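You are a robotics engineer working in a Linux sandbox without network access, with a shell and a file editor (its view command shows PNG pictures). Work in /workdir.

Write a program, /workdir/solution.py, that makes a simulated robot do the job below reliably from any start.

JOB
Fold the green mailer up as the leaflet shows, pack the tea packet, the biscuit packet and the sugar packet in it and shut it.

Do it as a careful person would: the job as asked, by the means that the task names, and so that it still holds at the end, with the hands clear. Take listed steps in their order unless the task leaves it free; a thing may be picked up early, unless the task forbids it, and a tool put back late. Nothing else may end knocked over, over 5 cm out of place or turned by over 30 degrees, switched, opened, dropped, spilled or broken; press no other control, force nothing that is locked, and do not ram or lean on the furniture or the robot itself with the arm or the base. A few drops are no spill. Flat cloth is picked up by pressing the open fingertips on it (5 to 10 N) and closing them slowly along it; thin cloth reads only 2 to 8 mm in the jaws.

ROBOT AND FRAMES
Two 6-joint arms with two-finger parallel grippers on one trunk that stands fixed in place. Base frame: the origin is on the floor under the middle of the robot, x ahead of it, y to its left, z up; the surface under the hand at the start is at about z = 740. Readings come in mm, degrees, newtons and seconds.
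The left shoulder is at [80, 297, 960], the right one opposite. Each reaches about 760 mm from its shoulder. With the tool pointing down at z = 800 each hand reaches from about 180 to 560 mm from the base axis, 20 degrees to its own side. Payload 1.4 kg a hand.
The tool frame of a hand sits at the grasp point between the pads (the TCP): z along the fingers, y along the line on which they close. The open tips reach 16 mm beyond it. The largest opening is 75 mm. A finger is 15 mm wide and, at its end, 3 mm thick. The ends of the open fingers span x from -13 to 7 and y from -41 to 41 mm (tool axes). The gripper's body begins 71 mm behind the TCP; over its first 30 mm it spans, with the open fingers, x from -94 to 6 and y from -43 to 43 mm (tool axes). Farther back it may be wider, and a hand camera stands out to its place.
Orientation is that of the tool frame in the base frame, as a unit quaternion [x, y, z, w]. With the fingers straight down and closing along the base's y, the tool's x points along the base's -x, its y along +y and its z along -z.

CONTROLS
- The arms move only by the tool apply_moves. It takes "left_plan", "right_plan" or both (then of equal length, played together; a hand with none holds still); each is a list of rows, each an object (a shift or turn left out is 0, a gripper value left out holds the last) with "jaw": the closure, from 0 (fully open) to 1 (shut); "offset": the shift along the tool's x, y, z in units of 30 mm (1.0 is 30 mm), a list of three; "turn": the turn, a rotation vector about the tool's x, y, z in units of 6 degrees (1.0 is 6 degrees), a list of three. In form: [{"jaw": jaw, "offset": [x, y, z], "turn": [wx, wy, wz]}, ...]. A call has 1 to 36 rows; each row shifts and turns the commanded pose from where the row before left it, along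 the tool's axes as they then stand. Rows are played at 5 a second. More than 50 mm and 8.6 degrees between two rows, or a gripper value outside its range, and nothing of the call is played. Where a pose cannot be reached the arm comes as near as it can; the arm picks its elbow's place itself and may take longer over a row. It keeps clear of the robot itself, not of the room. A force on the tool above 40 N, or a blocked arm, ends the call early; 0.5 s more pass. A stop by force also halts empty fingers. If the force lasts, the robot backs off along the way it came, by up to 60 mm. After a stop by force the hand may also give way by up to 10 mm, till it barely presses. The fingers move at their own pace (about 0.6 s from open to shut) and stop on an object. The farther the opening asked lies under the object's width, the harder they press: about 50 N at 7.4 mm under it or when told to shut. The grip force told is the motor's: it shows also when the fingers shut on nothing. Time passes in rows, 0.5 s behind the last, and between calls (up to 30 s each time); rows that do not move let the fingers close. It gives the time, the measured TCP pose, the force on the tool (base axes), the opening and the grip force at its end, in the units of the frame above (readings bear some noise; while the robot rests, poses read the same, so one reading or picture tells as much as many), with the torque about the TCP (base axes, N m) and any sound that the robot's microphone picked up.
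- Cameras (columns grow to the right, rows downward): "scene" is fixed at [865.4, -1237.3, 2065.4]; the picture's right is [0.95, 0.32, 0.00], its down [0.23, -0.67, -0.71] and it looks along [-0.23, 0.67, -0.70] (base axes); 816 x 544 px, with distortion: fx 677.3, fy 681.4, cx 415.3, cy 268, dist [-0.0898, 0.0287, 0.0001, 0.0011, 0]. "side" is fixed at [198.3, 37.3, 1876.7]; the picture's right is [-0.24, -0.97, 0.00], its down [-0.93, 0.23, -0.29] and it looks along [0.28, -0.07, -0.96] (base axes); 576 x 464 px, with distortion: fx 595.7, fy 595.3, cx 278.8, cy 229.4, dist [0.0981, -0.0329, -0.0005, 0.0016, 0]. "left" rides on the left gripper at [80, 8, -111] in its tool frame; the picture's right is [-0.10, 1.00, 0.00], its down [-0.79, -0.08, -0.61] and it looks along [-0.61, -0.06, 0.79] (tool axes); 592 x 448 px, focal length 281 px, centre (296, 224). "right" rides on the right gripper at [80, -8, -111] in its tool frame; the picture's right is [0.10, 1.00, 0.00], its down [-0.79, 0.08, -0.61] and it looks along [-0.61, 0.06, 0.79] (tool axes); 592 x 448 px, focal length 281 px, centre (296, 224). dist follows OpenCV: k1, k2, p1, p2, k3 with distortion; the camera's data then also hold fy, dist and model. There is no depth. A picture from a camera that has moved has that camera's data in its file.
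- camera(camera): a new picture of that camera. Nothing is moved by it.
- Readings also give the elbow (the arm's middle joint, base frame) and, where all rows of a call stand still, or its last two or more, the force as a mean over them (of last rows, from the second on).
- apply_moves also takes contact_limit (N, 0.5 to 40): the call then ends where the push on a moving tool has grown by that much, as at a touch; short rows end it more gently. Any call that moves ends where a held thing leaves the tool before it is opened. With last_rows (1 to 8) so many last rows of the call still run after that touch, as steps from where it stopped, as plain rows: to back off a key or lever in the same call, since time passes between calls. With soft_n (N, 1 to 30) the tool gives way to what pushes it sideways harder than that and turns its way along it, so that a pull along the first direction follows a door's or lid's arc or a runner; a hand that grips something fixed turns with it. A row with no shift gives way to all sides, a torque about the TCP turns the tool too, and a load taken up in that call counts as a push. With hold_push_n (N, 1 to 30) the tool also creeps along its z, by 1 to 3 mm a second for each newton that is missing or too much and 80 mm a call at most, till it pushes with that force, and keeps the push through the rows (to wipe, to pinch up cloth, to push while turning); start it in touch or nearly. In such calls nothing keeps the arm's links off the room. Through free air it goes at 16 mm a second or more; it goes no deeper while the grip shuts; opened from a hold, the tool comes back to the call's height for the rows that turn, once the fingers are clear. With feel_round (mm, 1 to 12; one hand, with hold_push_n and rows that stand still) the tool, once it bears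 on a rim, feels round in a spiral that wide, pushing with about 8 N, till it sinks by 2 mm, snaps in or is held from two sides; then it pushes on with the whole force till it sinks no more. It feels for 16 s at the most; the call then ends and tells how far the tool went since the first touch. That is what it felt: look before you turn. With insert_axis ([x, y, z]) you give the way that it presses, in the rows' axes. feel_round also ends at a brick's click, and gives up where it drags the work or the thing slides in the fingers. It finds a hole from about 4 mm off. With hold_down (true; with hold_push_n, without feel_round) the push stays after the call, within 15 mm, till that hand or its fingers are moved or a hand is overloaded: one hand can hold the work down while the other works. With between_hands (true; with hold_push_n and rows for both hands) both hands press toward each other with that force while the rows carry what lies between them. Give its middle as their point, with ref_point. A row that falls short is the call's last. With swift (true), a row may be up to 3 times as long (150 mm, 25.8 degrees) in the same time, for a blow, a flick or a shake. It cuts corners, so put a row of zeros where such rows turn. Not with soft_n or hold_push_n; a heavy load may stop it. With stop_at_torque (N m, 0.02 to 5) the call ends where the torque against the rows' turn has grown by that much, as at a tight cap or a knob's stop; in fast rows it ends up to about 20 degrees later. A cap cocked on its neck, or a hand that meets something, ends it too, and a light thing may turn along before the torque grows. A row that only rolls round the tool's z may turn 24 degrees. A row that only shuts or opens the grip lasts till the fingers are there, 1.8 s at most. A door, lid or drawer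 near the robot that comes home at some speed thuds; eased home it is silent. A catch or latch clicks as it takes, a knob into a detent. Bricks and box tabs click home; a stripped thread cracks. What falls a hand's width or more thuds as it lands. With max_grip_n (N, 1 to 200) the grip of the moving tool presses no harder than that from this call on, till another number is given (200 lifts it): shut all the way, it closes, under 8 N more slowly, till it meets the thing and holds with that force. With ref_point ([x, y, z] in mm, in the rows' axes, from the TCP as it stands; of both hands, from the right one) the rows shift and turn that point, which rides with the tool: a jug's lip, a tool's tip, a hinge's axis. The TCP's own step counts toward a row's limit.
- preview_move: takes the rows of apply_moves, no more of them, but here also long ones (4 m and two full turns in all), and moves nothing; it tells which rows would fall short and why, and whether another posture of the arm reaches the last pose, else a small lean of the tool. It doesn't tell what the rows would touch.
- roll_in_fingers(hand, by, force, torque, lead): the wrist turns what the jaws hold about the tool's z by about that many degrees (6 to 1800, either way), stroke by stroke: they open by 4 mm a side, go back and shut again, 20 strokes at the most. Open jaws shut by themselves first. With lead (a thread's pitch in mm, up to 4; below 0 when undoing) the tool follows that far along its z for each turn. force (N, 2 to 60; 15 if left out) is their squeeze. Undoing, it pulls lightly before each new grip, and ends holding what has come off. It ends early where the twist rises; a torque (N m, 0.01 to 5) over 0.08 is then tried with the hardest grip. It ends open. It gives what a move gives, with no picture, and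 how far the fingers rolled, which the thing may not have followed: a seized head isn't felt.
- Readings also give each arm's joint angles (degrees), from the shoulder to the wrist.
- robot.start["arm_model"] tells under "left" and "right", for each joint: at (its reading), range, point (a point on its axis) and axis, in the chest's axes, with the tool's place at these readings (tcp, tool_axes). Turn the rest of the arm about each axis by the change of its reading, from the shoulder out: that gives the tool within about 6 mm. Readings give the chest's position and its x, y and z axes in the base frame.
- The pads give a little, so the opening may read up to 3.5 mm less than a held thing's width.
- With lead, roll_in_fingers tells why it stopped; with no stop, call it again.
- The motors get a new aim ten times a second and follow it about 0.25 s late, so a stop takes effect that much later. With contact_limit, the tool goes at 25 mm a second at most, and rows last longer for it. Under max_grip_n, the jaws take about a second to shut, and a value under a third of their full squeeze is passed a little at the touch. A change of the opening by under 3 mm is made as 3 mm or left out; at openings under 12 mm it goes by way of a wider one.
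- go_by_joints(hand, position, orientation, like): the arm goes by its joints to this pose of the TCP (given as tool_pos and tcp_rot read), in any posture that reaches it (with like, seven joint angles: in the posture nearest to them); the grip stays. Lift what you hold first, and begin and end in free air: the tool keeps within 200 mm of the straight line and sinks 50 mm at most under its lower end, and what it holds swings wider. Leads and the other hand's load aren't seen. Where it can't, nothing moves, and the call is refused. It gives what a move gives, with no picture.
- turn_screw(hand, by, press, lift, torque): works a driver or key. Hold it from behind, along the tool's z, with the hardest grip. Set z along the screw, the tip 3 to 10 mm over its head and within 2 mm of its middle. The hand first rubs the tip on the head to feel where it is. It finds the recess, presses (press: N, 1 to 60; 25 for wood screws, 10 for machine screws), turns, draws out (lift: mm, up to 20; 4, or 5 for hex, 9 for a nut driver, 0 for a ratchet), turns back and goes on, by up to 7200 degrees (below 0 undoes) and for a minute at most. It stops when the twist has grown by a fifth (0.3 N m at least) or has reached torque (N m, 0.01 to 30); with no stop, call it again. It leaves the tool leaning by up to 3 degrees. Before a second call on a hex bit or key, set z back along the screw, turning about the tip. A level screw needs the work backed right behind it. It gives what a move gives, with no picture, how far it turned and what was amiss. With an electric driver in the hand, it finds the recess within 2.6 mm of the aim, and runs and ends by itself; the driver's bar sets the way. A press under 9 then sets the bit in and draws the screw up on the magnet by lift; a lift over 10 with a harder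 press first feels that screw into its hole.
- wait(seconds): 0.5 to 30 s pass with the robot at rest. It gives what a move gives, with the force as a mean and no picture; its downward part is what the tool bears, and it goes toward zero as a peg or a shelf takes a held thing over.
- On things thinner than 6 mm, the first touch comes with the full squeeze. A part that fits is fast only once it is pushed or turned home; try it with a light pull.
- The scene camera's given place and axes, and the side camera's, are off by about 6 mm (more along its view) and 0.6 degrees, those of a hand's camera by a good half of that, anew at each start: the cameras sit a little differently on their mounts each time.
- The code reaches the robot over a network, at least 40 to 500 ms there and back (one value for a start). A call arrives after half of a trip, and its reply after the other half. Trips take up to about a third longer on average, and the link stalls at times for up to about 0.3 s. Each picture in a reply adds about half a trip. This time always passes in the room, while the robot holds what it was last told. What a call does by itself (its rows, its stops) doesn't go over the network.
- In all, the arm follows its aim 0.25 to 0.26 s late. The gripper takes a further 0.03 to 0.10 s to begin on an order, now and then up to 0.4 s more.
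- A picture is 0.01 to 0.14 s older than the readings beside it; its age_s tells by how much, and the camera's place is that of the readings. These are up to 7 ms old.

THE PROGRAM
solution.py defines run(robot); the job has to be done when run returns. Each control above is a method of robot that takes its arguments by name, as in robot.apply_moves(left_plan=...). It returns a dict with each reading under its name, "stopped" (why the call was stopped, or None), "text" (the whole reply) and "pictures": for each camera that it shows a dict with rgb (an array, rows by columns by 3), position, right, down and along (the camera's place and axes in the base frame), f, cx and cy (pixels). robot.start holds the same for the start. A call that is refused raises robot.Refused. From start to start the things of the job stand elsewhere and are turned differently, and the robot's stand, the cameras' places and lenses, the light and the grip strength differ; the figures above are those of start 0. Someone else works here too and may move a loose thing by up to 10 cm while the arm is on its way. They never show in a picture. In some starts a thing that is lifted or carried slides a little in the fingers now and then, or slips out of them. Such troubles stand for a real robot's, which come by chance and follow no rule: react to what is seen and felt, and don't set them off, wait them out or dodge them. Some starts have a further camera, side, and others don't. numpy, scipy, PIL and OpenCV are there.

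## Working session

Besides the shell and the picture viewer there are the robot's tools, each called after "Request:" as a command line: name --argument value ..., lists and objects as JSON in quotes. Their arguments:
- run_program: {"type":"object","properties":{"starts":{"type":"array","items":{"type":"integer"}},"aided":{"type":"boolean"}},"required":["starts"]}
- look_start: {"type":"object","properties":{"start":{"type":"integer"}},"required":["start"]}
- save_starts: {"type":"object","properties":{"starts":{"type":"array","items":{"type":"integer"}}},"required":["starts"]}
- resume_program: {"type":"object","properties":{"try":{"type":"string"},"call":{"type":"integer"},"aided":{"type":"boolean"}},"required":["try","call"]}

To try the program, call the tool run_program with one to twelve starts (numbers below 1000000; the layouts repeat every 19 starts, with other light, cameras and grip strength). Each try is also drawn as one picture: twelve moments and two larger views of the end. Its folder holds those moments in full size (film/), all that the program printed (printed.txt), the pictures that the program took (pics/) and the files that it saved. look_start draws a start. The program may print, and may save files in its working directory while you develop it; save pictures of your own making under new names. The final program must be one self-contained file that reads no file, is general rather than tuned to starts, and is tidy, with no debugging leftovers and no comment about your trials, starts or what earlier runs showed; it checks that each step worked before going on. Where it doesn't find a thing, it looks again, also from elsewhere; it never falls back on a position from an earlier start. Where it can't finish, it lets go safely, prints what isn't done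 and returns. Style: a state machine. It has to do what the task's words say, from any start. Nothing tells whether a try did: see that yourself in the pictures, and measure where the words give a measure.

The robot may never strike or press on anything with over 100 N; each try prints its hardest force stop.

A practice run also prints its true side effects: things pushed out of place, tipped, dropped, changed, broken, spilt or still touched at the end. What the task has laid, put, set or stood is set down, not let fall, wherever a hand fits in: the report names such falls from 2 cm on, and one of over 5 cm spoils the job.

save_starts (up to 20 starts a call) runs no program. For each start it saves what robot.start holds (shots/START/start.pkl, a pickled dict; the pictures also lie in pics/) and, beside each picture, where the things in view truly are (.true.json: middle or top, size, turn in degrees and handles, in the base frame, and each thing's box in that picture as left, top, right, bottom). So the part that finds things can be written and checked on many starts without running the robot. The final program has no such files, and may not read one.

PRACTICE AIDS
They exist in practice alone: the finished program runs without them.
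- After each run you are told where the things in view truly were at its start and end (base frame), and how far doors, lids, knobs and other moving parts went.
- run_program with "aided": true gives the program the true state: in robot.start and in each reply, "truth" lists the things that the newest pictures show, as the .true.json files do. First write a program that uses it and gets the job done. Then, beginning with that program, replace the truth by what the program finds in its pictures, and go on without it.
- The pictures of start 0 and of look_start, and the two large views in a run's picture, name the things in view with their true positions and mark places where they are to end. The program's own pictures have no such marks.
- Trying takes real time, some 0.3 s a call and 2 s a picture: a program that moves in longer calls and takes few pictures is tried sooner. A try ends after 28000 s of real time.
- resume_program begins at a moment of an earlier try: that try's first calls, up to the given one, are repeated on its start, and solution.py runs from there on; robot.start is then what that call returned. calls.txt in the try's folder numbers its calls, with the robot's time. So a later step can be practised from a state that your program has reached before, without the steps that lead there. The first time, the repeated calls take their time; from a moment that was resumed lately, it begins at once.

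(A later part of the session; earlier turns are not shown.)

```bash
cd /workdir; cat dev/steps.py
```

```text
from bot import *
from model import frames
L,R='left','right'; H=(L,R)
OTHER={L:R,R:L}; NONE=np.zeros(3)
ROOM=Frame([0,0,740],rz(-90))
def up(p,dz): return np.array(p,float)+[0,0,dz]
def on(panel,xyz,**angles):
    Rm,t=frames(angles)[panel]; return Rm@np.array(xyz,float)+t,Rm
def go(b,h,way,**kw): return b.move(**{h:way},**kw)
def tip(b,h,pad=0,box=None): a=b.arm[h]; return (box or b.box).of(h,a.here(a.goal.force),pad)
def raised(a,dz): return a._replace(p=a.p+[0,0,dz],force=NONE)
def rise(b,hs,z=130,w=None):
    ways={}
    for h in ([hs] if isinstance(hs,str) else hs):
        g=b.arm[h].goal; dz=max(0,z-b.box.of(h,g)[2]); ways[h]=[raised(g,0),raised(g,dz)._replace(w=g.w if w is None else w)]
    b.move(**ways,step=40)
def press(b,h,xyz,o,force,w=0,pad=0,above=40):
    box=b.box; A=lambda p,f=0:box.aim(h,p,o,w,(0,0,-f),pad); xyz=up(xyz,clearance(o,w,pad))
    go(b,h,A(up(xyz,above)),step=40,turn=8)
    go(b,h,[A(up(xyz,6)),A(up(xyz,-2))],step=12)
    go(b,h,A(xyz,force),tag='press')
def pry(b,h,edge,radius,angle=70,push=14,o=(10,0,-90),w=40):
    box=b.box; A=lambda p,f=NONE:box.aim(h,p,o,w,f,-1); x,y=edge; z=clearance(o,w,-1)
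    go(b,h,A((x+10,y,30)),step=40,turn=8)
    go(b,h,[A((x+10,y,z+6)),A((x+10,y,z-3))],step=12)
    go(b,h,A((x+10,y,z),(0,0,-3))); z=tip(b,h,-1,box)[2]
    g=OTHER[h]; hold=b.arm[g].goal
    go(b,h,[A((x,y,z),(-2,0,-3))],step=5)
    b.move(**{h:A((x,y,z),(-push,0,-3)),g:hold._replace(force=hold.force+A(NONE,(push*.4,0,0)).force)}); x=tip(b,h,-1,box)[0]
    go(b,h,[A((x-radius*(1-cs(a)),y,z+radius*sn(a)),(-push*cs(a)-sn(a),0,cs(a)-push*sn(a))) for a in np.arange(3,angle+1,5)],step=5,tag='pry')
    b.move(**{h:[raised(b.arm[h].goal,0),A((x+5,y,radius+20))],g:hold},tag='off')
def grasps(h,c,yaw,w):
    out=[]
    for flip in (0,180):
        for t in range(-45,46,5):
            Rm=rz(yaw+flip)@ry(t)@np.diag([1.,-1,-1]); z=740+2+clearance(ry(t)@np.diag([1.,-1,-1]))
            a=Aim(np.array([*c[:2],z])-Rm@TIP,Rm,w,NONE); m=min(ik(h,a.p+[0,0,dz],a.R)[1] for dz in (0,90))
            out.append((min(m,15)-abs(t)*.2,a))
    return max(out,key=lambda x:x[0])
def lean(h,a,margin=14):
    t=a.p+a.R@TIP; axis=np.cross(unit([t[0]-60,t[1]-300*SIDE[h],0]),[0,0,1])
    for d in range(0,46,3):
        Rm=rotv(axis*np.radians(d))@a.R
        if ik(h,t-Rm@TIP,Rm)[1]>margin: break
    return a._replace(p=t-Rm@TIP,R=Rm)
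def shut(b,h,w,force=200):
    go(b,h,b.arm[h].goal._replace(w=w),opts={'max_grip_n':force})
    for _ in range(4):
        w0=b.arm[h].w; b.wait(.5)
        if abs(b.arm[h].w-w0)<.5: break
    return b.arm[h].w
def park(b,name,spot):
    c,yaw,size=b.mem[name]; h=L if c[1]>0 else R; m,a=grasps(h,c,yaw,min(75,size[1]+24)); print('grasp',m)
    go(b,h,raised(a,90),step=40,turn=8); go(b,h,[raised(a,20),a],tag='down',hold=1)
    print(shut(b,h,size[1]-10,25)); a=b.arm[h].goal
    t=max((Aim(np.array([*spot,a.p[2]])+rz(d)@np.r_[(a.p-c)[:2],0],rz(d)@a.R,a.w,NONE) for d in (-yaw,180-yaw)),key=lambda t:ik(h,t.p,t.R)[1])
    go(b,h,[raised(a,25),raised(t,25),raised(t,10),t],step=35,turn=8,tag='set'); shut(b,h,75); go(b,h,raised(t._replace(w=75),120),step=40); print(b.mem[name])
def heading(box): return np.degrees(np.arctan2(box.B[1,0],box.B[0,0]))
def drag(b,centre,yaw,force=9):
    c0,B0=b.box.c,b.box.B; turn=np.clip((yaw-heading(b.box)+180)%360-180,-60,60)
    m0=c0+B0@[0,40,0]; m1=np.array([*centre,740.])+rz(yaw)@[0,40,0]
    def A(h,u,z,f=0):
        fr=Frame(m0+(m1-m0)*u,rz(-90)); d=turn*(u-.5); m=-SIDE[h]
        return fr.aim(h,(105*cs(d),105*m*sn(d),z+2),(30,-50,-45),0,(0,0,-f))
    b.move(**{h:A(h,0,60) for h in H},step=40,turn=8)
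    b.move(**{h:[A(h,0,10),A(h,0,1)] for h in H},step=12)
    def way(h):
        out=[A(h,0,3,force)]
        for u in np.linspace(0,1,9)[1:]:
            a=A(h,u,3,force); v=a.p-A(h,u-.05,3).p; out.append(a._replace(force=a.force+.6*force*v/max(np.linalg.norm(v),.5)))
        return out
    b.move(**{h:way(h) for h in H},step=12,tag='drag',hold=1); rise(b,H,60); b.angles()
def against(b,h,panel,xy,ang,o,force,w=0,pad=0,gap=0,side=0,box=None):
    p,Rm=on(panel,(*xy,3*side),**ang); n=Rm[:,2]*(1-2*side)
    return (box or b.box).aim(h,p-n*(clearance(o,w,pad,n)+gap),o,w,n*force,pad)
def mixo(a,c,u): u=np.clip(u,0,1); return tuple(np.array(a,float)*(1-u)+np.array(c,float)*u)
def world(b,h,tilt,az,roll):
    m=-SIDE[h]; return rz(-m*(heading(b.box)+90))@tool(tilt,az,roll)
def flipped(box,al):
    Rm=rx(-al); piv=np.array([0,59,1.5]); return Frame(box.c+box.B@(piv-Rm@piv),box.B@Rm)
def ear_up(b):
    hold=world(b,L,20,-20,-20)
    b.move(left=b.box.aim(L,(55,-92,60),hold),right=b.box.aim(R,(154,-92,60),(10,0,-90),40),step=40,turn=8)
    press(b,L,(55,-92,3),hold,22)
    pry(b,R,(144,-92),54)
    rise(b,L,40); b.save('e')
FORK=(62,-70,-90)
def enter(b,x):
    o=FORK; w=60; box=b.box; z=clearance(o,w,-1); A=lambda p,f=NONE:box.aim(R,p,o,w,f,-1)
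    go(b,R,[A((140,-140,60)),A((140,-138,z+8))],step=35,turn=8)
    go(b,R,A((140,-136,z-3),(0,0,-2)),step=6); z=tip(b,R,-1,box)[2]+2
    go(b,R,A((140,-136,z)))
    go(b,R,A((128,-116,z)),step=6,tag='under')
    go(b,R,A((x,-118,z+1),(-3,0,0)),step=8,tag='in')
def flip(b):
    press(b,L,(30,104,3),(50,45,-60),15); enter(b,100); box=b.box; w=60
    def S(al,f,y=-100,w=w,x=100,o=FORK):
        fr=flipped(box,al); n=box.B.T@fr.B[:,2]; p=box.B.T@(fr.c+fr.B@[x,y,0]-box.c)
        return box.aim(R,p-n*clearance(o,w,-1,n),o,w,n*f,-1)
    go(b,R,[S(5,1,-116),S(15,2,-108),S(25,2.5)]+[S(a,2.7) for a in (40,55,70,85,100,110,117)],step=14,tag='flip')
    b.wait(8); b.angles()
    go(b,R,[S(a,f) for a,f in ((105,1),(90,0),(75,0),(60,0),(48,0))],step=15,tag='ease')
    def T(al,w,y=-100):
        o=mixo(FORK,(45,-75,-90),al/55); fr=flipped(box,al); p=box.B.T@(fr.c+fr.B@[70,y,1.5]-box.c); p[2]=max(p[2],clearance(o,w)+8)
        return box.aim(R,p,o,w)
    go(b,R,[S(48,0,x=70),T(56,60,-95)],step=12,tag='fork'); go(b,R,T(56,25,-95),hold=2)
    g=b.arm[L].goal; go(b,L,[raised(g,0),box.aim(L,(120,130,50),(50,40,-60)),box.aim(L,(230,130,100),(45,20,-70))],tag='away')
    go(b,R,[T(a,25) for a in (45,30,15,5)],step=12,tag='topple')
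    go(b,R,T(5,25,-145),tag='out'); b.save('t')
def back(b):
    box=b.box; o=(55,-85,-90); push=world(b,L,58,1,-138); A=lambda p:box.aim(R,p,o)
    b.move(right=[box.aim(R,(75,-135,65),(48,-75,-90),25),A((20,-60,50))],left=box.aim(L,(195,150,80),world(b,L,55,-8,-125)),step=40,turn=8)
    press(b,R,(0,-31,3),o,13,above=25); box=b.box
    def S(t,f,x=55):
        a=against(b,L,'lid',(x,143),{'back':t,'lid':min(0,(142-t)*1.8)},world(b,L,np.interp(t,(90,150),(58,48)),1,-138),0,box=box)
        return a._replace(force=against(b,L,'back',(x,120),{'back':t},push,f,box=box).force)
    go(b,L,[box.aim(L,(130,142,66),push),S(42,0,75),S(45,0)],step=15,tag='behind')
    for ts in ((55,70,85),(100,115),(130,140),(150,158),(164,170)): go(b,L,[S(t,np.interp(t,(45,130,142,170),(0,5.5,6,10))) for t in ts],step=10,tag='sweep'); b.pic('scene',f'b{ts[-1]}')
    b.wait(15); b.angles()
    go(b,L,[S(t,f) for t,f in ((155,6),(140,3.5),(120,1.5),(100,0),(80,0))],step=15,tag='ease')
    go(b,L,[box.aim(L,(175,115,95),push),box.aim(L,(225,50,110),(35,0,-60))],tag='off')
    g=b.arm[R].goal; go(b,R,[raised(g,0),A((60,-100,60))]); b.save('k')
def front(b):
    press(b,L,(15,0,3),(25,-10,10),19,above=90); enter(b,92); box=b.box; w=60
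    S=lambda t,f,x,y=-111,o=FORK,w=w:against(b,R,'front',(x,y),{'front':t},o,f,w,-1,box=box)
    go(b,R,[S(t,min(5,t/4),90,min(-111,-118+t/4)) for t in (10,20,30,45,60,75,88)],step=10,tag='sweep')
    o=(50,-75,-90); go(b,R,[S(t,0,90) for t in (70,50,30)],step=15,tag='ease')
    P=lambda y,w:b.box.aim(R,on('front',(92,y,1.5),front=40)[0],(50,-86,-90),w)
    go(b,R,P(-105,50),step=12,tag='fork'); print(shut(b,R,0,25)); b.angles(); shut(b,R,44)
    go(b,R,[P(-150,44),S(28,0,60,-150,o,44)],step=15,tag='out'); go(b,R,S(28,0,45,-145,o,0),hold=2)
    rise(b,L,30); press(b,L,(15,24,3),(35,-12,0),14,above=20); b.save('f1')
def sweep(b,h,ways,tag='sweep',step=12,share=.8):
    g=OTHER[h]; hold=b.arm[g].goal; base=hold.force*[0,0,1]
    for way in ways:
        f=way[-1].force*[1,1,0]; p0=b.arm[h].goal; n=max(1,int(sum(np.ceil(np.linalg.norm(y.p-x.p)/step) for x,y in zip([p0]+way,way)))); f0=b.arm[g].goal.force
        b.move(**{h:way,g:[hold._replace(force=f0+(base-share*f-f0)*(k+1)/n) for k in range(n)]},step=step,tag=tag)
def front2(b,o=(55,-75,-90)):
    box=b.box; S=lambda t,f,y=-119:against(b,R,'front',(15,y),{'front':t},o,f,box=box)
    sweep(b,R,[[S(t,np.clip((t-38)/10.5,0,7.5)+max(0,t-146)/5) for t in ts] for ts in ((32,45,60),(75,90),(105,120),(132,146),(152,))])
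    b.pic('scene','s140'); b.wait(25); b.angles()
    sweep(b,R,[[S(t,f) for t,f in ((130,3),(110,1),(90,0),(72,0))]],step=15,tag='back')
    go(b,R,box.aim(R,(60,-110,130),(40,-60,-90)),tag='off'); rise(b,L,120); b.save('f2')
def wall_aim(box,h,x,angle,r=52,w=30,force=NONE,lift=0,tilt=0,lean=None):
    p,Rm=on('front',(x,-59-r,1.5),front=angle)
    return box.aim(h,up(p,lift),rx(90-(angle if lean is None else lean))@tool(tilt,0,0),w,force)
def slide(b,centre,yaw,h=R,x=35):
    box=b.box; t=b.ang.get('front',87); A=lambda fr,**k:wall_aim(fr,h,x,t,lean=90,r=47,**k)
    g=OTHER[h]; go(b,g,ROOM.aim(g,(290,330,190),(15,0,-60)),step=40,turn=8)
    go(b,h,A(box,w=44,lift=70),step=40,turn=8); go(b,h,A(box,w=44),step=15,tag='straddle',hold=1)
    print(shut(b,h,0,20)); d=(yaw-heading(box)+180)%360-180; c=np.array([*centre,740.])
    go(b,h,[A(Frame(box.c+(c-box.c)*u,rz(d*u)@box.B),w=0) for u in np.linspace(0,1,7)[1:]],step=10,turn=4,tag='slide',hold=2)
    shut(b,h,30); rise(b,h,130); b.angles()
EARS={'fear':((0,(45,-45,-120)),(30,(45,-30,-120)),(60,(45,-15,-120))),'bear':((0,(48,-12,-85)),(30,(50,-12,-90)),(60,(55,-15,-90)),(90,(60,-30,-90)),(120,(65,-30,-90)))}
def tween(table,t): return tuple(np.interp(t,[k for k,_ in table],[v[i] for _,v in table]) for i in range(3))
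def ear(b,h,name,top=135,wait=5):
    box=b.box; s=-1 if name=='fear' else 1; wall={'fear':'front','bear':'back'}[name]; t0=b.ang.get(wall,85); e0=min(0,b.ang.get(name+h[0].upper(),0))
    def S(t,f,gap=0,x=131,lean=None):
        a=against(b,h,name+'R',(x,s*81),{wall:np.interp(t,(10,75),(t0,93)),name+'R':t},tween(EARS[name],t),f,gap=gap,box=box)
        return a._replace(force=a.force-[0,0,f*np.interp(t,(70,130),(0,.9))])
    a=S(e0,0,10); far=S(e0,0,10,165)
    go(b,h,[box.aim(h,(170,s*20 if s>0 else -75,95),EARS[name][0][1]),raised(far,30),far],step=30,turn=8); b.settle(h,3)
    go(b,h,a,tag='behind'); b.settle(h)
    sweep(b,h,[[S(t,.3+t/42) for t in ts] for ts in ((0,15,30,45),(60,75,90),(105,120,top))],step=10)
    b.pic('scene',name+h); b.wait(wait); b.angles()
    sweep(b,h,[[S(t,f) for t,f in ((120,1.5),(105,.5),(85,0),(65,0))]+[S(65,0,20)]],step=15,tag='ease')
    go(b,h,box.aim(h,(165,s*25,95),tween(EARS[name],70)),step=30,tag='up')
def ears(b,h):
    g=OTHER[h]; go(b,h,b.box.aim(h,(170,-80,130),EARS['fear'][0][1]),step=40,turn=8)
    press(b,g,(20,0,3),(20,0,0),20,above=110)
    ear(b,h,'fear'); ear(b,h,'bear'); rise(b,g,130); b.save('ears'+h[0])
def leaning(tilt,back): return rx(back)@tool(tilt,0,-90)
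def wall_pose(c1,beta): return dict(outerR=c1,topR=beta/2,innerR=beta/2)
ROLL=((38,15,55,64,0),(52,20,52,64,1),(66,25,45,64,1.5),(80,33,38,64,2),(90,45,30,64,2.5),(90,65,20,64,3),(90,85,16,64,3.5),(90,105,14,64,4),(90,120,11,54,4),(90,135,7,42,4),(90,150,2,31,4),(90,165,0,20,4),(90,178,0,11,4))
def roll_aim(b,h,c1,beta,tilt,w,f,box,gap=0,y=6,r=45,down=.4):
    a=against(b,h,'innerR',(173+r,y),wall_pose(c1,beta),leaning(tilt,np.interp(c1,(20,60),(18,34))),f,w,1,gap,box=box)
    if f and beta<=60: a=a._replace(force=a.force-[0,0,f*down])
    if beta>60: a=a._replace(force=box.aim(h,NONE,(0,0,0),force=(-np.interp(beta,(60,105,135,178),(2.5,2,3,4)),0,-np.interp(beta,(60,90,135,178),(2,4,4.5,3)))).force)
    return a

RAISE=((0,22,50,.5),(8,28,48,1),(22,32,45,1.2),(38,36,42,1.2),(52,40,40,1.5),(66,44,36,2),(80,47,33,2),(90,50,30,2.5))
def pry_side(b,h,w=36):
    box=b.box; o=(10,0,-90); A=lambda p,f=NONE:box.aim(h,p,o,w,f,-1); x,y=245,0; z=clearance(o,w,-1)
    go(b,h,A((x+12,y,40)),step=40,turn=8)
    go(b,h,[A((x+12,y,z+6)),A((x+12,y,z-3))],step=12)
    go(b,h,A((x+12,y,z),(0,0,-3))); b.mem['floor']=tip(b,h,-1,box)[2]-z; z+=b.mem['floor']
    go(b,h,[A((x,y,z),(-2,0,-3))],step=5)
    sweep(b,h,[[A((x,y,z),(-9,0,-3))]],tag='edge'); d=tip(b,h,-1,box)-[x,y,0]; d[1]=0
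    def E(beta,n,t):
        p,Rm=on('innerR',(245,y,0),**wall_pose(0,beta)); return box.aim(h,p+d,(np.interp(beta,(20,70),(10,-5)),0,-90),w,-n*Rm[:,0]+t*Rm[:,2],-1)
    sweep(b,h,[[E(t,9,1.5+t/50) for t in ts] for ts in ((3,7,12,18,24,30),(37,44,51),(58,65,72))],step=8,tag='pry'); b.wait(2)
    sweep(b,h,[[E(t,n,0) for t,n in ((60,5),(45,3),(30,1),(25,0))]+[A((268,y,45))]],step=15,tag='free')
def raise_side(b,h,w=36):
    box=b.box; y=0; o=(50,0,-90); z=clearance(o,w,-1)+b.mem['floor']+3; A=lambda x,dz=0:box.aim(h,(x,y,z+dz),o,w,pad=-1)
    go(b,h,[A(268,20),A(260)],step=25,turn=8); b.settle(h); go(b,h,A(226),step=10,tag='under')
    S=lambda c1,beta,tilt,f:against(b,h,'innerR',(221,y),wall_pose(c1,beta),leaning(tilt,np.interp(c1,(8,60),(0,15))),f,w,-1,box=box)
    sweep(b,h,[[S(*k) for k in RAISE[i:j]] for i,j in ((0,3),(3,6),(6,8))],step=9)
    b.pic('scene','up'+h); b.wait(4); b.angles()
    sweep(b,h,[[S(*k) for k in ((70,38,36,0),(50,26,42,0),(38,15,48,0))]],step=15,tag='ease')
    a=b.arm[h].goal; go(b,h,[a._replace(p=a.p-45*a.R[:,2]),box.aim(h,(250,-12,100),leaning(55,18),64,pad=1)],tag='off')
def roll_side(b,h):
    box=b.box; S=lambda k,**kw:roll_aim(b,h,*k,box,**kw); a=S(ROLL[0])
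    go(b,h,[box.aim(h,(228,-12,80),leaning(55,18),64,pad=1),a],step=25,tag='behind')
    for i,j in ((1,4),(4,6),(6,8),(8,10),(10,12),(12,13)):
        sweep(b,h,[[S(k) for k in ROLL[i:j]]],step=7); b.pic('scene',f'roll{j}{h[0]}')
    print(shut(b,h,0,30)); b.angles()
def gather(b,h,force=10):
    box=b.box; A=lambda y,z,roll,f=NONE:box.aim(h,(72,y,z),(60,-5,roll),70,f)
    go(b,h,[box.aim(h,(130,-15,140),(45,-15,0),70),A(0,95,8)],step=35,turn=8); go(b,h,A(-3,80,8),step=12); b.settle(h)
    for s in (1,-1):
        go(b,h,[A(-3*s,80,8*s),A(-3*s,68,8*s),A(-3*s,69,8*s,(0,0,-force))],step=8,tag='on ear'); go(b,h,A(4*s,68,8*s,(0,1.5*s,-force)),step=3,hold=2,tag='draw')
        if s>0: go(b,h,[A(4,69,8),A(4,82,8)],tag='off')
    b.pic('scene','gather')

def tilted(box,g,pitch,roll):
    m=-SIDE[g]; Rm=rx(-pitch)@ry(m*roll); piv=np.array([93*m,59,0.]); return Frame(box.c+box.B@(piv-Rm@piv),box.B@Rm)
SIDEWAY=((20,8,55,0,1),(28,12,55,30,1.2),(38,15,55,64,1.2),(52,18,52,64,1.2),(66,22,45,64,1.5),(80,28,38,64,2),(90,40,30,64,3.2),(90,52,25,64,3),(90,68,20,64,3),(90,85,16,64,3.5),(90,105,14,64,4),(90,120,10,64,4),(90,135,5,64,4),(90,150,0,56,4))
def take_front(b,g,x=45,tilt=36):
    box=b.box; t=b.ang.get('front',87); A=lambda fr,t=t,**k:wall_aim(fr,g,x,t,lean=90,r=42,tilt=tilt,**k)
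    go(b,g,A(box,w=44,lift=80),step=40,turn=8); go(b,g,A(box,w=44),step=15,tag='straddle',hold=1)
    print(shut(b,g,0,40)); return A
def draw_back(b,h,force=10,w=60):
    box=b.box; A=lambda y,z,f=NONE:box.aim(h,(72,y,z),(60,-5,-8),w,f); above=box.aim(h,(120,-15,135),(45,-15,0),w)
    go(b,h,[above,A(2,100)],step=35,turn=8); go(b,h,A(8,86),step=12); b.settle(h)
    go(b,h,[A(8,70),A(8,70,(0,0,-force))],step=8,tag='on ear'); go(b,h,A(-5,68,(0,-2,-force)),step=3,hold=2,tag='draw')
    go(b,h,[A(-5,69),A(-5,88),above],tag='off')
def take_side(b,g):
    box=b.box; A=lambda fr,t=0,w=0,lift=0,force=NONE:fr.aim(g,(90,-5,42+lift),leaning(0,22),w,np.array(force)*[0,0,1])
    go(b,g,A(box,w=40,lift=80),step=40,turn=8); go(b,g,A(box,w=40),step=15,tag='straddle',hold=1)
    print(shut(b,g,0,40)); return A
def side(b,h,first=True):
    g=OTHER[h]; box=b.box; o=leaning(55,18); E=lambda x,z:box.aim(h,(x,6,z),o,0)
    go(b,h,E(285,90),step=40,turn=8)
    A=take_front(b,g) if first else take_side(b,g); T=lambda u:A(tilted(box,g,5*u*first,(10 if first else 12)*u),89,w=0)
    go(b,g,[T(0),T(.5),T(1)],step=10,turn=3,tag='tilt'); b.pic('scene','tilt'+h)
    go(b,h,[E(280,28),E(255,25),E(212,25)],step=15,tag='under'); b.pic('scene','under'+h)
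    go(b,g,[T(.5),T(0),A(box,89,w=0,force=(0,0,-16 if first else -8))],step=10,turn=3,tag='lower')
    box=b.box; S=lambda k,r=45:roll_aim(b,h,*k,box,r=r)
    sweep(b,h,[[S(k) for k in SIDEWAY[i:j]] for i,j in ((0,3),(3,6))],step=7)
    if first:
        sweep(b,h,[[S((90,28,34,64,2.5))],[S(k[:4]+(0,)) for k in SIDEWAY[5:1:-1]]],step=12,tag='ears in')
        go(b,g,A(box,89,w=0)); shut(b,g,36); go(b,g,A(box,89,w=36,lift=60),tag='let go'); draw_back(b,g)
        b.pic('scene','half'+h); box=b.box; A=take_front(b,g); go(b,g,A(box,88,w=0,force=(0,0,-16)))
        sweep(b,h,[[S(k) for k in SIDEWAY[3:6]]],step=10)
    sweep(b,h,[[S(k) for k in SIDEWAY[6:8]]],step=7)
    way=[S(k[:4]+(k[4]*45/r,),r) for k,r in zip(SIDEWAY[8:14],(38,32,35,40,47,52))]
    sweep(b,h,[way[:2],way[2:4],way[4:]],step=7,share=.5)
    b.pic('scene','roll'+h); P=lambda z,w,f:box.aim(h,(90,8,z),leaning(0,34),w,f)
    go(b,h,[P(28,44,(-2,0,-4)),P(25,30,(-2,0,-4))],step=4,hold=2,tag='in')
    go(b,g,b.arm[g].goal._replace(force=NONE)); shut(b,g,36); b.clicks=0
    print(shut(b,h,0,30)); rise(b,g,130); seat(b,h)
    rise(b,h,130); print(b.ang)
def seat(b,h):
    box=b.box; A=lambda f,y=0,back=34:box.aim(h,(90,8+y,21),leaning(0,back),0,(0,.1*f,-f))
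    print(shut(b,h,0,4))
    for f in (24,30,34,36,36,38):
        go(b,h,[A(f),A(f,2),A(f,-2),A(f)],tag=f'down {f}',hold=2); print(b.ang['top'+h[0].upper()])
        if b.clicks>=2: break
    shut(b,h,30); go(b,h,A(0)._replace(w=30),tag='easy')
def pack(b,name,level,tilt=27):
    c,yaw,size=b.mem[name]; h=L if c[1]>0 else R; w=size[1]+20; T=ry(tilt)@np.diag([1.,-1,-1]); dz=2+clearance(T)
    a=max((Aim(np.array([*c[:2],740+dz])-rz(yaw+f)@T@TIP,rz(yaw+f)@T,w,NONE) for f in (0,180)),key=lambda a:ik(h,a.p,a.R)[1])
    go(b,h,raised(a,110),step=40,turn=8); go(b,h,[raised(a,25)]); b.settle(h); go(b,h,a,step=10,tag='down',hold=1)
    print(shut(b,h,0,12)); box=b.box; P=lambda x,y,z,w=0,f=NONE:box.aim(h,(x,y,z+dz),leaning(0,tilt),w,f)
    go(b,h,[raised(b.arm[h].goal,110),P(200,-25,110),P(60,-10,105),P(0,3,92)],step=35,turn=8,tag='over'); b.settle(h)
    go(b,h,[P(0,3,level+12),P(0,3,level-1)],step=9,tag='set',hold=1); shut(b,h,size[1]+10); b.pic('scene'); print(b.mem[name])
    go(b,h,[P(0,0,100,size[1]+10),P(60,-20,130,size[1]+10),P(230,-60,150,size[1]+10)],step=30,tag='out')
def rest(b,h): go(b,h,[raised(b.arm[h].goal,max(0,140-b.box.of(h,b.arm[h].goal)[2])),ROOM.aim(h,(290,330,190),(15,0,-60))],step=40,turn=8)
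WING=((0,58,0,.5),(10,58,0,2),(24,58,0,3.6),(42,60,0,3.4),(60,62,0,3),(77,64,40,2.8),(93,66,68,2.6),(108,68,68,2.6),(124,70,62,2.4),(138,70,48,2))
def hold_front(b,g,x=40,down=14):
    box=b.box; t=b.ang.get('front',89); A=lambda **k:wall_aim(box,g,x,t,lean=90,r=50,tilt=38,**k)
    go(b,g,A(w=32,lift=60),step=40,turn=8); b.settle(g,3); go(b,g,A(w=32),step=15,tag='straddle',hold=1)
    print(shut(b,g,0,50)); go(b,g,A(w=0,force=(0,0,-down))); return A
def let_go(b,g,w=32,lift=60):
    a=b.arm[g].goal._replace(force=NONE); go(b,g,a); shut(b,g,w); go(b,g,raised(a._replace(w=w),lift),step=30)
def wing(b,h,top=162,wait=3):
    g=OTHER[h]; lid=b.ang['lid']; back=b.ang['back']; go(b,h,b.box.aim(h,(200,70,170),(50,0,0)),step=40,turn=8)
    hold_front(b,g); box=b.box; name='wing'+h[0].upper()
    def S(t,tilt,w,f,gap=0,x=None):
        return against(b,h,'wingR',(x or np.interp(t,(24,60),(134,129)),np.interp(t,(24,60),(189,196))),dict(back=back+np.interp(t,(0,10),(0,90.5-back)),lid=np.interp(t,(0,24,45,60,95,140),(lid,max(9,lid+7),8,6,2,-2)),wingR=t),(tilt,0,0),f,w,1,gap,box=box)
    go(b,h,[S(0,58,0,0,14,175),S(0,58,0,0,14)],step=25,tag='behind'); b.settle(h,3)
    sweep(b,h,[[S(*k) for k in WING[i:j]] for i,j in ((0,3),(3,4),(4,5),(5,7),(7,10))],step=9); b.pic('scene','w'+h)
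    P=lambda x,t:box.aim(h,on('lid',(x,196,1.5+(82-x)*sn(t)/-cs(t)/2),back=90,lid=-2)[0],(70,0,0),3+(82-x)*sn(t)/-cs(t))
    go(b,h,[P(44,142),P(41,150),P(40,top)],step=3,hold=3,tag='pinch'); b.pic('scene','pinch'+h); b.wait(wait); b.angles()
    go(b,h,[P(41,148),S(135,70,52,.8),S(120,70,66,.3),S(100,68,68,0),S(85,66,68,0),S(85,66,68,0,50)],step=12,tag='ease'); b.pic('scene','rest'+h); b.angles()
    let_go(b,g)
def tuck_aim(box,h,t,lid,back,w=0,r=38,x=50,tilt=60,out=0,push=0,shear=0):
    p,Rm=on('tuck',(x+out*sn(tilt),246.5+r+out*cs(tilt),1.5),back=back,lid=lid,tuck=t); d=on('lid',(0,0,0),back=back,lid=lid)[1]
    return box.aim(h,p,rx(max(5,back+lid+t-90))@tool(tilt,0,0),w,-push*d[:,1]-shear*d[:,2])
def tuck(b,h=R,top=94,wait=20):
    box=b.box; lid=b.ang['lid']; back=b.ang['back']; A=lambda t,l,**k:tuck_aim(box,h,t,l,back,**k)
    go(b,h,[box.aim(h,(200,40,200),rx(10)@tool(60,0,0),50),A(0,lid,w=50,out=55,r=20)],step=35,turn=8); b.settle(h,3); go(b,h,A(0,lid,w=50),step=15,tag='straddle',hold=1)
    go(b,h,A(0,lid+4,w=20)); print(shut(b,h,0,40))
    S=lambda t:A(t,np.interp(t,(0,24,50,94),(lid+5,10,4,-9)),push=5,shear=np.interp(t,(0,24,88),(0,.5,.8)))
    for ts in ((3,9,16,24),(36,48,60),(72,83,top)): go(b,h,[S(t) for t in ts],step=10,turn=4,tag='fold')
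    b.pic('scene','tuck'); b.wait(wait); b.angles()
    go(b,h,[A(t,l,push=2) for t,l in ((80,-5),(66,-3),(54,-2))],tag='ease'); shut(b,h,30); go(b,h,A(54,-2,w=30,out=60),step=20,tag='out'); b.pic('scene','tuck2'); b.angles()
def close(b,h=R,x=10,r=46,rb=32):
    box=b.box; back=90.5; t0=b.ang['tuck']; l0=b.ang['lid']+b.ang['back']-90.5
    def S(lid,t,lean,w,f,gap=0):
        a=against(b,h,'tuck',(x,246.5+r),dict(back=back,lid=lid,tuck=t),rx(lean)@tool(np.interp(t,(55,100),(54,45)),0,0),0,w,1,gap,box=box); return a._replace(force=np.array([0,0,-f]))
    def W(lid,t=111,opening=0,lean=None,push=None):
        p,Rl=on('lid',(x,246.5-rb,0),back=back,lid=lid); d=p-on('tuck',(x,246.5+r,0),back=back,lid=lid,tuck=t)[0]; lean=np.degrees(np.arctan2(d[2],d[1])) if lean is None else lean
        o=rx(lean)@tool(np.interp(lid,(8,40),(45,38)),0,0); w=opening or np.linalg.norm(d)+2; n=Rl[:,2]
        return box.aim(h,p-n*clearance(o,w,-1,n),o,w,np.interp(lid,(8,22,35),(.5,2,1.3))*n-np.interp(lid,(25,45,65),(4.5,2.5,1))*Rl[:,1] if push is None else (0,0,-push),-1)
    a=S(l0,t0,8,72,0,20)
    go(b,h,[a._replace(p=a.p+box.B@[-SIDE[h]*70,0,0]),a],step=30,turn=8,opts={'max_grip_n':10}); b.settle(h,3)
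    go(b,h,S(l0,t0,8,72,0),tag='on tuck')
    for ks in (((l0+5,t0+4,6,72,1),(l0+10,t0+12,3,72,2)),((l0+12,76,0,72,2.6),(l0+10,88,-4,66,3)),((l0+8,100,-8,57,3.2),)): go(b,h,[S(*k) for k in ks],step=6,tag='fold'); b.pic('scene',f'c{ks[-1][1]:.0f}')
    go(b,h,W(l0+8),step=5,tag='wedge',hold=2); b.pic('scene','c1')
    for lids in ((16,24),(32,40),(48,56),(65,)): go(b,h,[W(l) for l in lids],step=7,turn=4,tag='lower'); b.pic('scene',f'l{lids[-1]}')
    go(b,h,[W(67,opening=50,lean=32,push=1.5),W(70,opening=60,lean=15,push=2)],step=6,tag='open'); b.pic('scene','c2')
    P=lambda lid,f:W(lid,opening=70,lean=12,push=f)
    go(b,h,[P(76,2),P(83,3),P(90,4),P(90,10)],step=6,tag='shut'); b.pic('scene','c3'); b.wait(30); b.angles()
    go(b,h,[P(90,0),raised(P(90,0),90)],tag='off'); b.wait(3); b.pic('scene','c4'); b.angles(); b.save('c')
```

```bash
cd /workdir; cat dev/dry.py dev/d.py dev/mont.py dev/out.sh dev/calfit2.py dev/common.py; cat solution.py; ls runs/068_start12 runs/068_start12/pics | head -80; ls runs/*/*.pkl | wc -l; df -h /workdir
```

```text
import sys,io,contextlib,pickle
from bot import *
import bot,geo
bot.DRY.append(1)
def coarse(h,a):
    P,N=geo.world(h,(a.p,a.R),round(a.w/15)*15); return P[::5],N[::5]
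class Dry(Bot):
    def __init__(s,x,y,yaw,verbose=False):
        class Rb: start=pickle.load(open('/workdir/shots/12/start.pkl','rb'))
        Bot.__init__(s,Rb); s.box=Frame([x,y,740],rz(yaw)); s.raw=''; s.verbose=verbose; s.log=[]; s.r={'stopped':None,'text':''}; s.snaps=[]
    def save(s,n): pass
    def pic(s,*a): pass
    def wait(s,t=0): pass
    def angles(s): pass
    def check(s,rows,paths,tag):
        res=dict(joint=99,board=99,leaf=99,hands=99,dp=0); n=len(next(iter(rows.values())))
        for k in sorted(set(list(range(0,n,3))+[n-1])):
            cur={h:rows[h][k] if h in rows else s.arm[h].sent for h in SIDE}; W={h:coarse(h,cur[h]) for h in SIDE}
            for h in rows:
                P=W[h][0]; res['joint']=min(res['joint'],ik(h,cur[h].p,cur[h].R)[1])
                res['board']=min(res['board'],np.maximum(P[:,0]-153,P[:,2]-872).min()); res['leaf']=min(res['leaf'],np.maximum(np.maximum(590+(P[:,2]-740).clip(0)*.55-P[:,0],P[:,1]+115),P[:,2]-1010).min())
            res['hands']=min(res['hands'],geo.cKDTree(W['left'][0]).query(W['right'][0],distance_upper_bound=99)[0].min())
        for k in range(0,max(map(len,paths.values())),2):
            cur={h:paths[h][min(k,len(paths[h])-1)] if h in paths else s.arm[h].goal for h in SIDE}; W={h:coarse(h,cur[h]) for h in SIDE}
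            res['hands']=min(res['hands'],geo.cKDTree(W['left'][0]).query(W['right'][0],distance_upper_bound=99)[0].min())
        for h in rows:
            a=s.arm[h]; a.sent=rows[h][-1]; a.q=a.plan(a.goal)[0]; a.w=a.goal.w; a.raw=fk(h,a.q); res['dp']=max(res['dp'],np.linalg.norm(a.sent.p-a.raw[0]))
            res['joint']=min([res['joint']]+[ik(h,p.p,p.R)[1] for p in paths[h]])
        s.log.append((tag or sys._getframe(2).f_code.co_name+':'+str(sys._getframe(2).f_lineno),res)); s.snaps.append((tag,{h:s.arm[h].goal for h in SIDE}))
        return True
    def worst(s,start=1):
        out=''
        for k in ('joint','board','leaf','hands','dp'):
            i=start+int(np.argmin([r[k]*(-1 if k=='dp' else 1) for _,r in s.log[start:]])); out+=f'{k} {s.log[i][1][k]:.0f}@{i}{s.log[i][0]}  '
        return out
def quiet(f,*a,**k):
    with contextlib.redirect_stdout(io.StringIO()): return f(*a,**k)
import sys; sys.path.insert(0,'/workdir/dev')
from dry import *
import steps
from steps import *
for pl in eval(sys.argv[1]):
    b=Dry(*pl); print(pl); b.mem.update(sugar=(np.array([403,-396,748.]),180,(72,38,16)),biscuit=(np.array([468,452,748.]),0,(88,48,16)),tea=(np.array([303,476,748.]),45,(92,54,17))); b.ang={'tuck':62,'lid':-9,'topL':0,'topR':0,'front':87,'back':82,'bearR':-25,'bearL':-25}
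    for f in sys.argv[2:]:
        n=len(b.log); quiet(lambda:eval(f,dict(vars(steps),b=b))); print(' ',f,b.worst(max(n,1)))
import sys,pickle,glob,os,numpy as np
from PIL import Image,ImageDraw
def mont(run,names,cols=3,out='/workdir/tmp/a.png',sc=1.0):
    ims=[]
    for n in names:
        n,*crop=n.split(':')
        f=f'{run}/{n}.pkl'
        im=Image.fromarray(pickle.load(open(f,'rb'))['pic']['rgb']) if os.path.exists(f) else Image.open(glob.glob(f'{run}/pics/{n}*.png')[0])
        if crop: im=im.crop(tuple(map(int,crop[0].split(','))))
        k=min(592*sc/im.width,448*sc/im.height); im=im.resize((int(im.width*k),int(im.height*k)),Image.BICUBIC)
        ImageDraw.Draw(im).text((4,4),n,fill=(255,0,0),font_size=16); ims.append(im)
    w,h=int(592*sc),int(448*sc); cols=min(cols,len(ims))
    W=Image.new('RGB',(w*cols,h*((len(ims)+cols-1)//cols)))
    for i,im in enumerate(ims): W.paste(im,(i%cols*w,i//cols*h))
    W.save(out)
if __name__=='__main__':
    run=sys.argv[1]; run=sorted(glob.glob('/workdir/runs/*'))[-1] if run=='.' else glob.glob(f'/workdir/runs/{run}*')[0]
    mont(run,sys.argv[2:],cols=int(os.environ.get('C',3)),sc=float(os.environ.get('S',1)))
#!/bin/bash
cut -c1-${W:-230} $(ls -d /workdir/runs/* | tail -1)/printed.txt | head -${1:-60}
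import sys,pickle; sys.path.insert(0,'/workdir/dev')
from lib import *
from scipy.optimize import least_squares
np.set_printoptions(precision=2)
D=pickle.load(open('/workdir/tmp/cal.pkl','rb'))
def grav(h,q):
    def U(q):
        p,R,pts,B=fk(h,q,True); return 9.81e-3*(1.5*(pts[0][2]+pts[1][2])/2+1.0*(pts[1][2]+pts[2][2])/2+.45*pts[3][2]+1.0*(p+R@[-30,0,-110])[2])
    return -np.array([(U(q+np.eye(6)[j]*1e-3)-U(q))/np.radians(1e-3) for j in range(6)])
for key,L in D.items():
    h=key[1]
    for d in L:
        d['q']=q6(d['r'],h); d['g']=grav(h,d['q']); p0,R0=pose(d['r'],h); d['loc']=(R0.T@(d['cam'][0]-p0),R0.T@d['cam'][1])
    for name,m in (('cam',[1]*12+[0]*12),('flex',[1]*18+[0]*6),('lash',[1]*24)):
        m=np.array(m,bool); sig=np.r_[[2]*6,[5]*3,[1]*3,[2]*6,[1]*6]
        def res(y):
            x=np.zeros(24); x[m]=y; o=[]
            for d in L:
                p,R=fk(h,d['q']+x[:6]+x[12:18]*d['g']+x[18:]*np.tanh(d['g']/.1)); pc=p+R@(d['loc'][0]+x[6:9]); Rc=R@rotv(np.radians(x[9:12]))@d['loc'][1]
                tp=Rc.T@(p+R@[0,0,16]-pc)
                o+=list(pc+Rc@tp-d['true'][0]-d['true'][1]@tp)+list(rv(Rc,d['true'][1])*200)
            return np.r_[o,y/sig[m]*.5]
        s=least_squares(res,np.zeros(m.sum()),loss='soft_l1',f_scale=1.5); x=np.zeros(24); x[m]=s.x
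        print(key,name,'rms',np.sqrt(np.mean(s.fun[:6*len(L)].reshape(-1,6)**2,0)),'dq',x[:6],'cam',x[6:12],'flex',x[12:18] if m[12] else '',x[18:] if m[18] else '')
    print(np.array([d['g'] for d in L]).min(0),np.array([d['g'] for d in L]).max(0))
import pickle,json,numpy as np,cv2
def load(s): return pickle.load(open(f'/workdir/shots/{s}/start.pkl','rb'))
def truth(s):
    st=load(s); th={}
    for c in st['pictures']:
        for t in json.load(open(f'/workdir/shots/{s}/pics/000_{c}.true.json'))['things']: th[t['name']]=t
    return th
def proj(cam,P):
    P=np.asarray(P,float); d=P-np.asarray(cam['position'])
    x=d@np.asarray(cam['right']);y=d@np.asarray(cam['down']);z=d@np.asarray(cam['along'])
    x=x/z;y=y/z
    if cam.get('dist') is not None:
        k1,k2,p1,p2,k3=cam['dist']; r2=x*x+y*y; g=1+k1*r2+k2*r2*r2+k3*r2**3
        x,y=x*g+2*p1*x*y+p2*(r2+2*x*x), y*g+p1*(r2+2*y*y)+2*p2*x*y
    return np.stack([cam['f']*x+cam['cx'],cam.get('fy',cam['f'])*y+cam['cy']],-1)
def rect(cam,c,yaw,xr,yr,res=1.0,z=743):
    xs=np.arange(xr[0],xr[1],res); ys=np.arange(yr[1],yr[0],-res)
    X,Y=np.meshgrid(xs,ys); a=np.radians(yaw)
    P=np.stack([c[0]+X*np.cos(a)-Y*np.sin(a),c[1]+X*np.sin(a)+Y*np.cos(a),np.full_like(X,z)],-1)
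    uv=proj(cam,P).astype(np.float32)
    return cv2.remap(cam['rgb'],uv[...,0],uv[...,1],cv2.INTER_CUBIC)
import sys; sys.path.insert(0,'/workdir/dev')
from steps import *
def run(robot):
    b=Bot(robot,('065','w'))
    tuck(b); b.save('t'); close(b)
runs/068_start12:
c1.pkl
c100.pkl
c2.pkl
c3.pkl
c4.pkl
c64.pkl
c88.pkl
calls.txt
film
film.png
l24.pkl
l40.pkl
l56.pkl
l65.pkl
log.pkl
pics
printed.txt
solution.py
state_c.pkl
state_t.pkl
tuck.pkl
tuck2.pkl

runs/068_start12/pics:
451_scene.json
451_scene.png
457_scene.json
457_scene.png
462_scene.json
462_scene.png
464_scene.json
464_scene.png
466_scene.json
466_scene.png
468_scene.json
468_scene.png
470_scene.json
470_scene.png
472_scene.json
472_scene.png
474_scene.json
474_scene.png
476_scene.json
476_scene.png
478_scene.json
478_scene.png
480_scene.json
480_scene.png
484_scene.json
484_scene.png
540
Filesystem      Size  Used Avail Use% Mounted on
/dev/vda        252G  2.4G   79G   3% /
```

```bash
cd /workdir; cat shots/12/pics/000_scene.true.json | python3 -m json.tool | head -150; cat shots/12/pics/000_left.json
```

```text
{
    "time_s": 0.0,
    "things": [
        {
            "name": "green mailer",
            "centre": [
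                408.0,
                50.0,
                741.0
            ],
            "size": [
                186.0,
                118.0,
                3.0
            ],
            "yaw": -90.0,
            "tilt": 0,
            "foot_top_z": [
                740.0,
                743.0
            ],
            "box": [
                387,
                226,
                458,
                289
            ]
        },
        {
            "name": "tea packet",
            "centre": [
                303.0,
                476.0,
                748.0
            ],
            "size": [
                92.0,
                54.0,
                17.0
            ],
            "yaw": 45.0,
            "tilt": 0,
            "foot_top_z": [
                740.0,
                757.0
            ],
            "box": [
                437,
                147,
                469,
                166
            ]
        },
        {
            "name": "green mailer inside",
            "top": [
                412.0,
                50.0,
                743.0
            ],
            "size": [
                142.0,
                91.0
            ],
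            "yaw": -90.0
        },
        {
            "name": "biscuit packet",
            "centre": [
                433.0,
                354.0,
                748.0
            ],
            "size": [
                88.0,
                48.0,
                16.0
            ],
            "yaw": -27.0,
            "tilt": 0,
            "foot_top_z": [
                740.0,
                756.0
            ],
            "box": [
                460,
                177,
                491,
                203
            ]
        },
        {
            "name": "sugar packet",
            "centre": [
                297.0,
                -202.0,
                748.0
            ],
            "size": [
                72.0,
                38.0,
                16.0
            ],
            "yaw": -116.0,
            "tilt": 0,
            "foot_top_z": [
                740.0,
                756.0
            ],
            "box": [
                319,
                295,
                353,
                325
            ]
        },
        {
            "name": "green mailer right front ear",
            "centre": [
                314.0,
                -67.0,
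                741.0
            ],
            "handles": [
                [
                    318.0,
                    -87.0,
                    741.0
                ]
            ],
            "moves": "turns",
            "axis": [
                -1.0,
                0.0,
                0.0
            ],
            "pivot": [
                312.0,
                -40.0,
                741.0
            ],
            "now": -0.0,
            "shut_open": [
                90.0,
                0.0
            ],
            "box": [
                358,
                263,
                386,
{"position": [232.5, 321.2, 1082.7], "right": [0.1164, 0.9932, 0.0018], "down": [0.7841, -0.0931, 0.6137], "along": [0.6097, -0.07, -0.7896], "f": 280.9, "cx": 296.0, "cy": 224.0, "age_s": 0.041}
```

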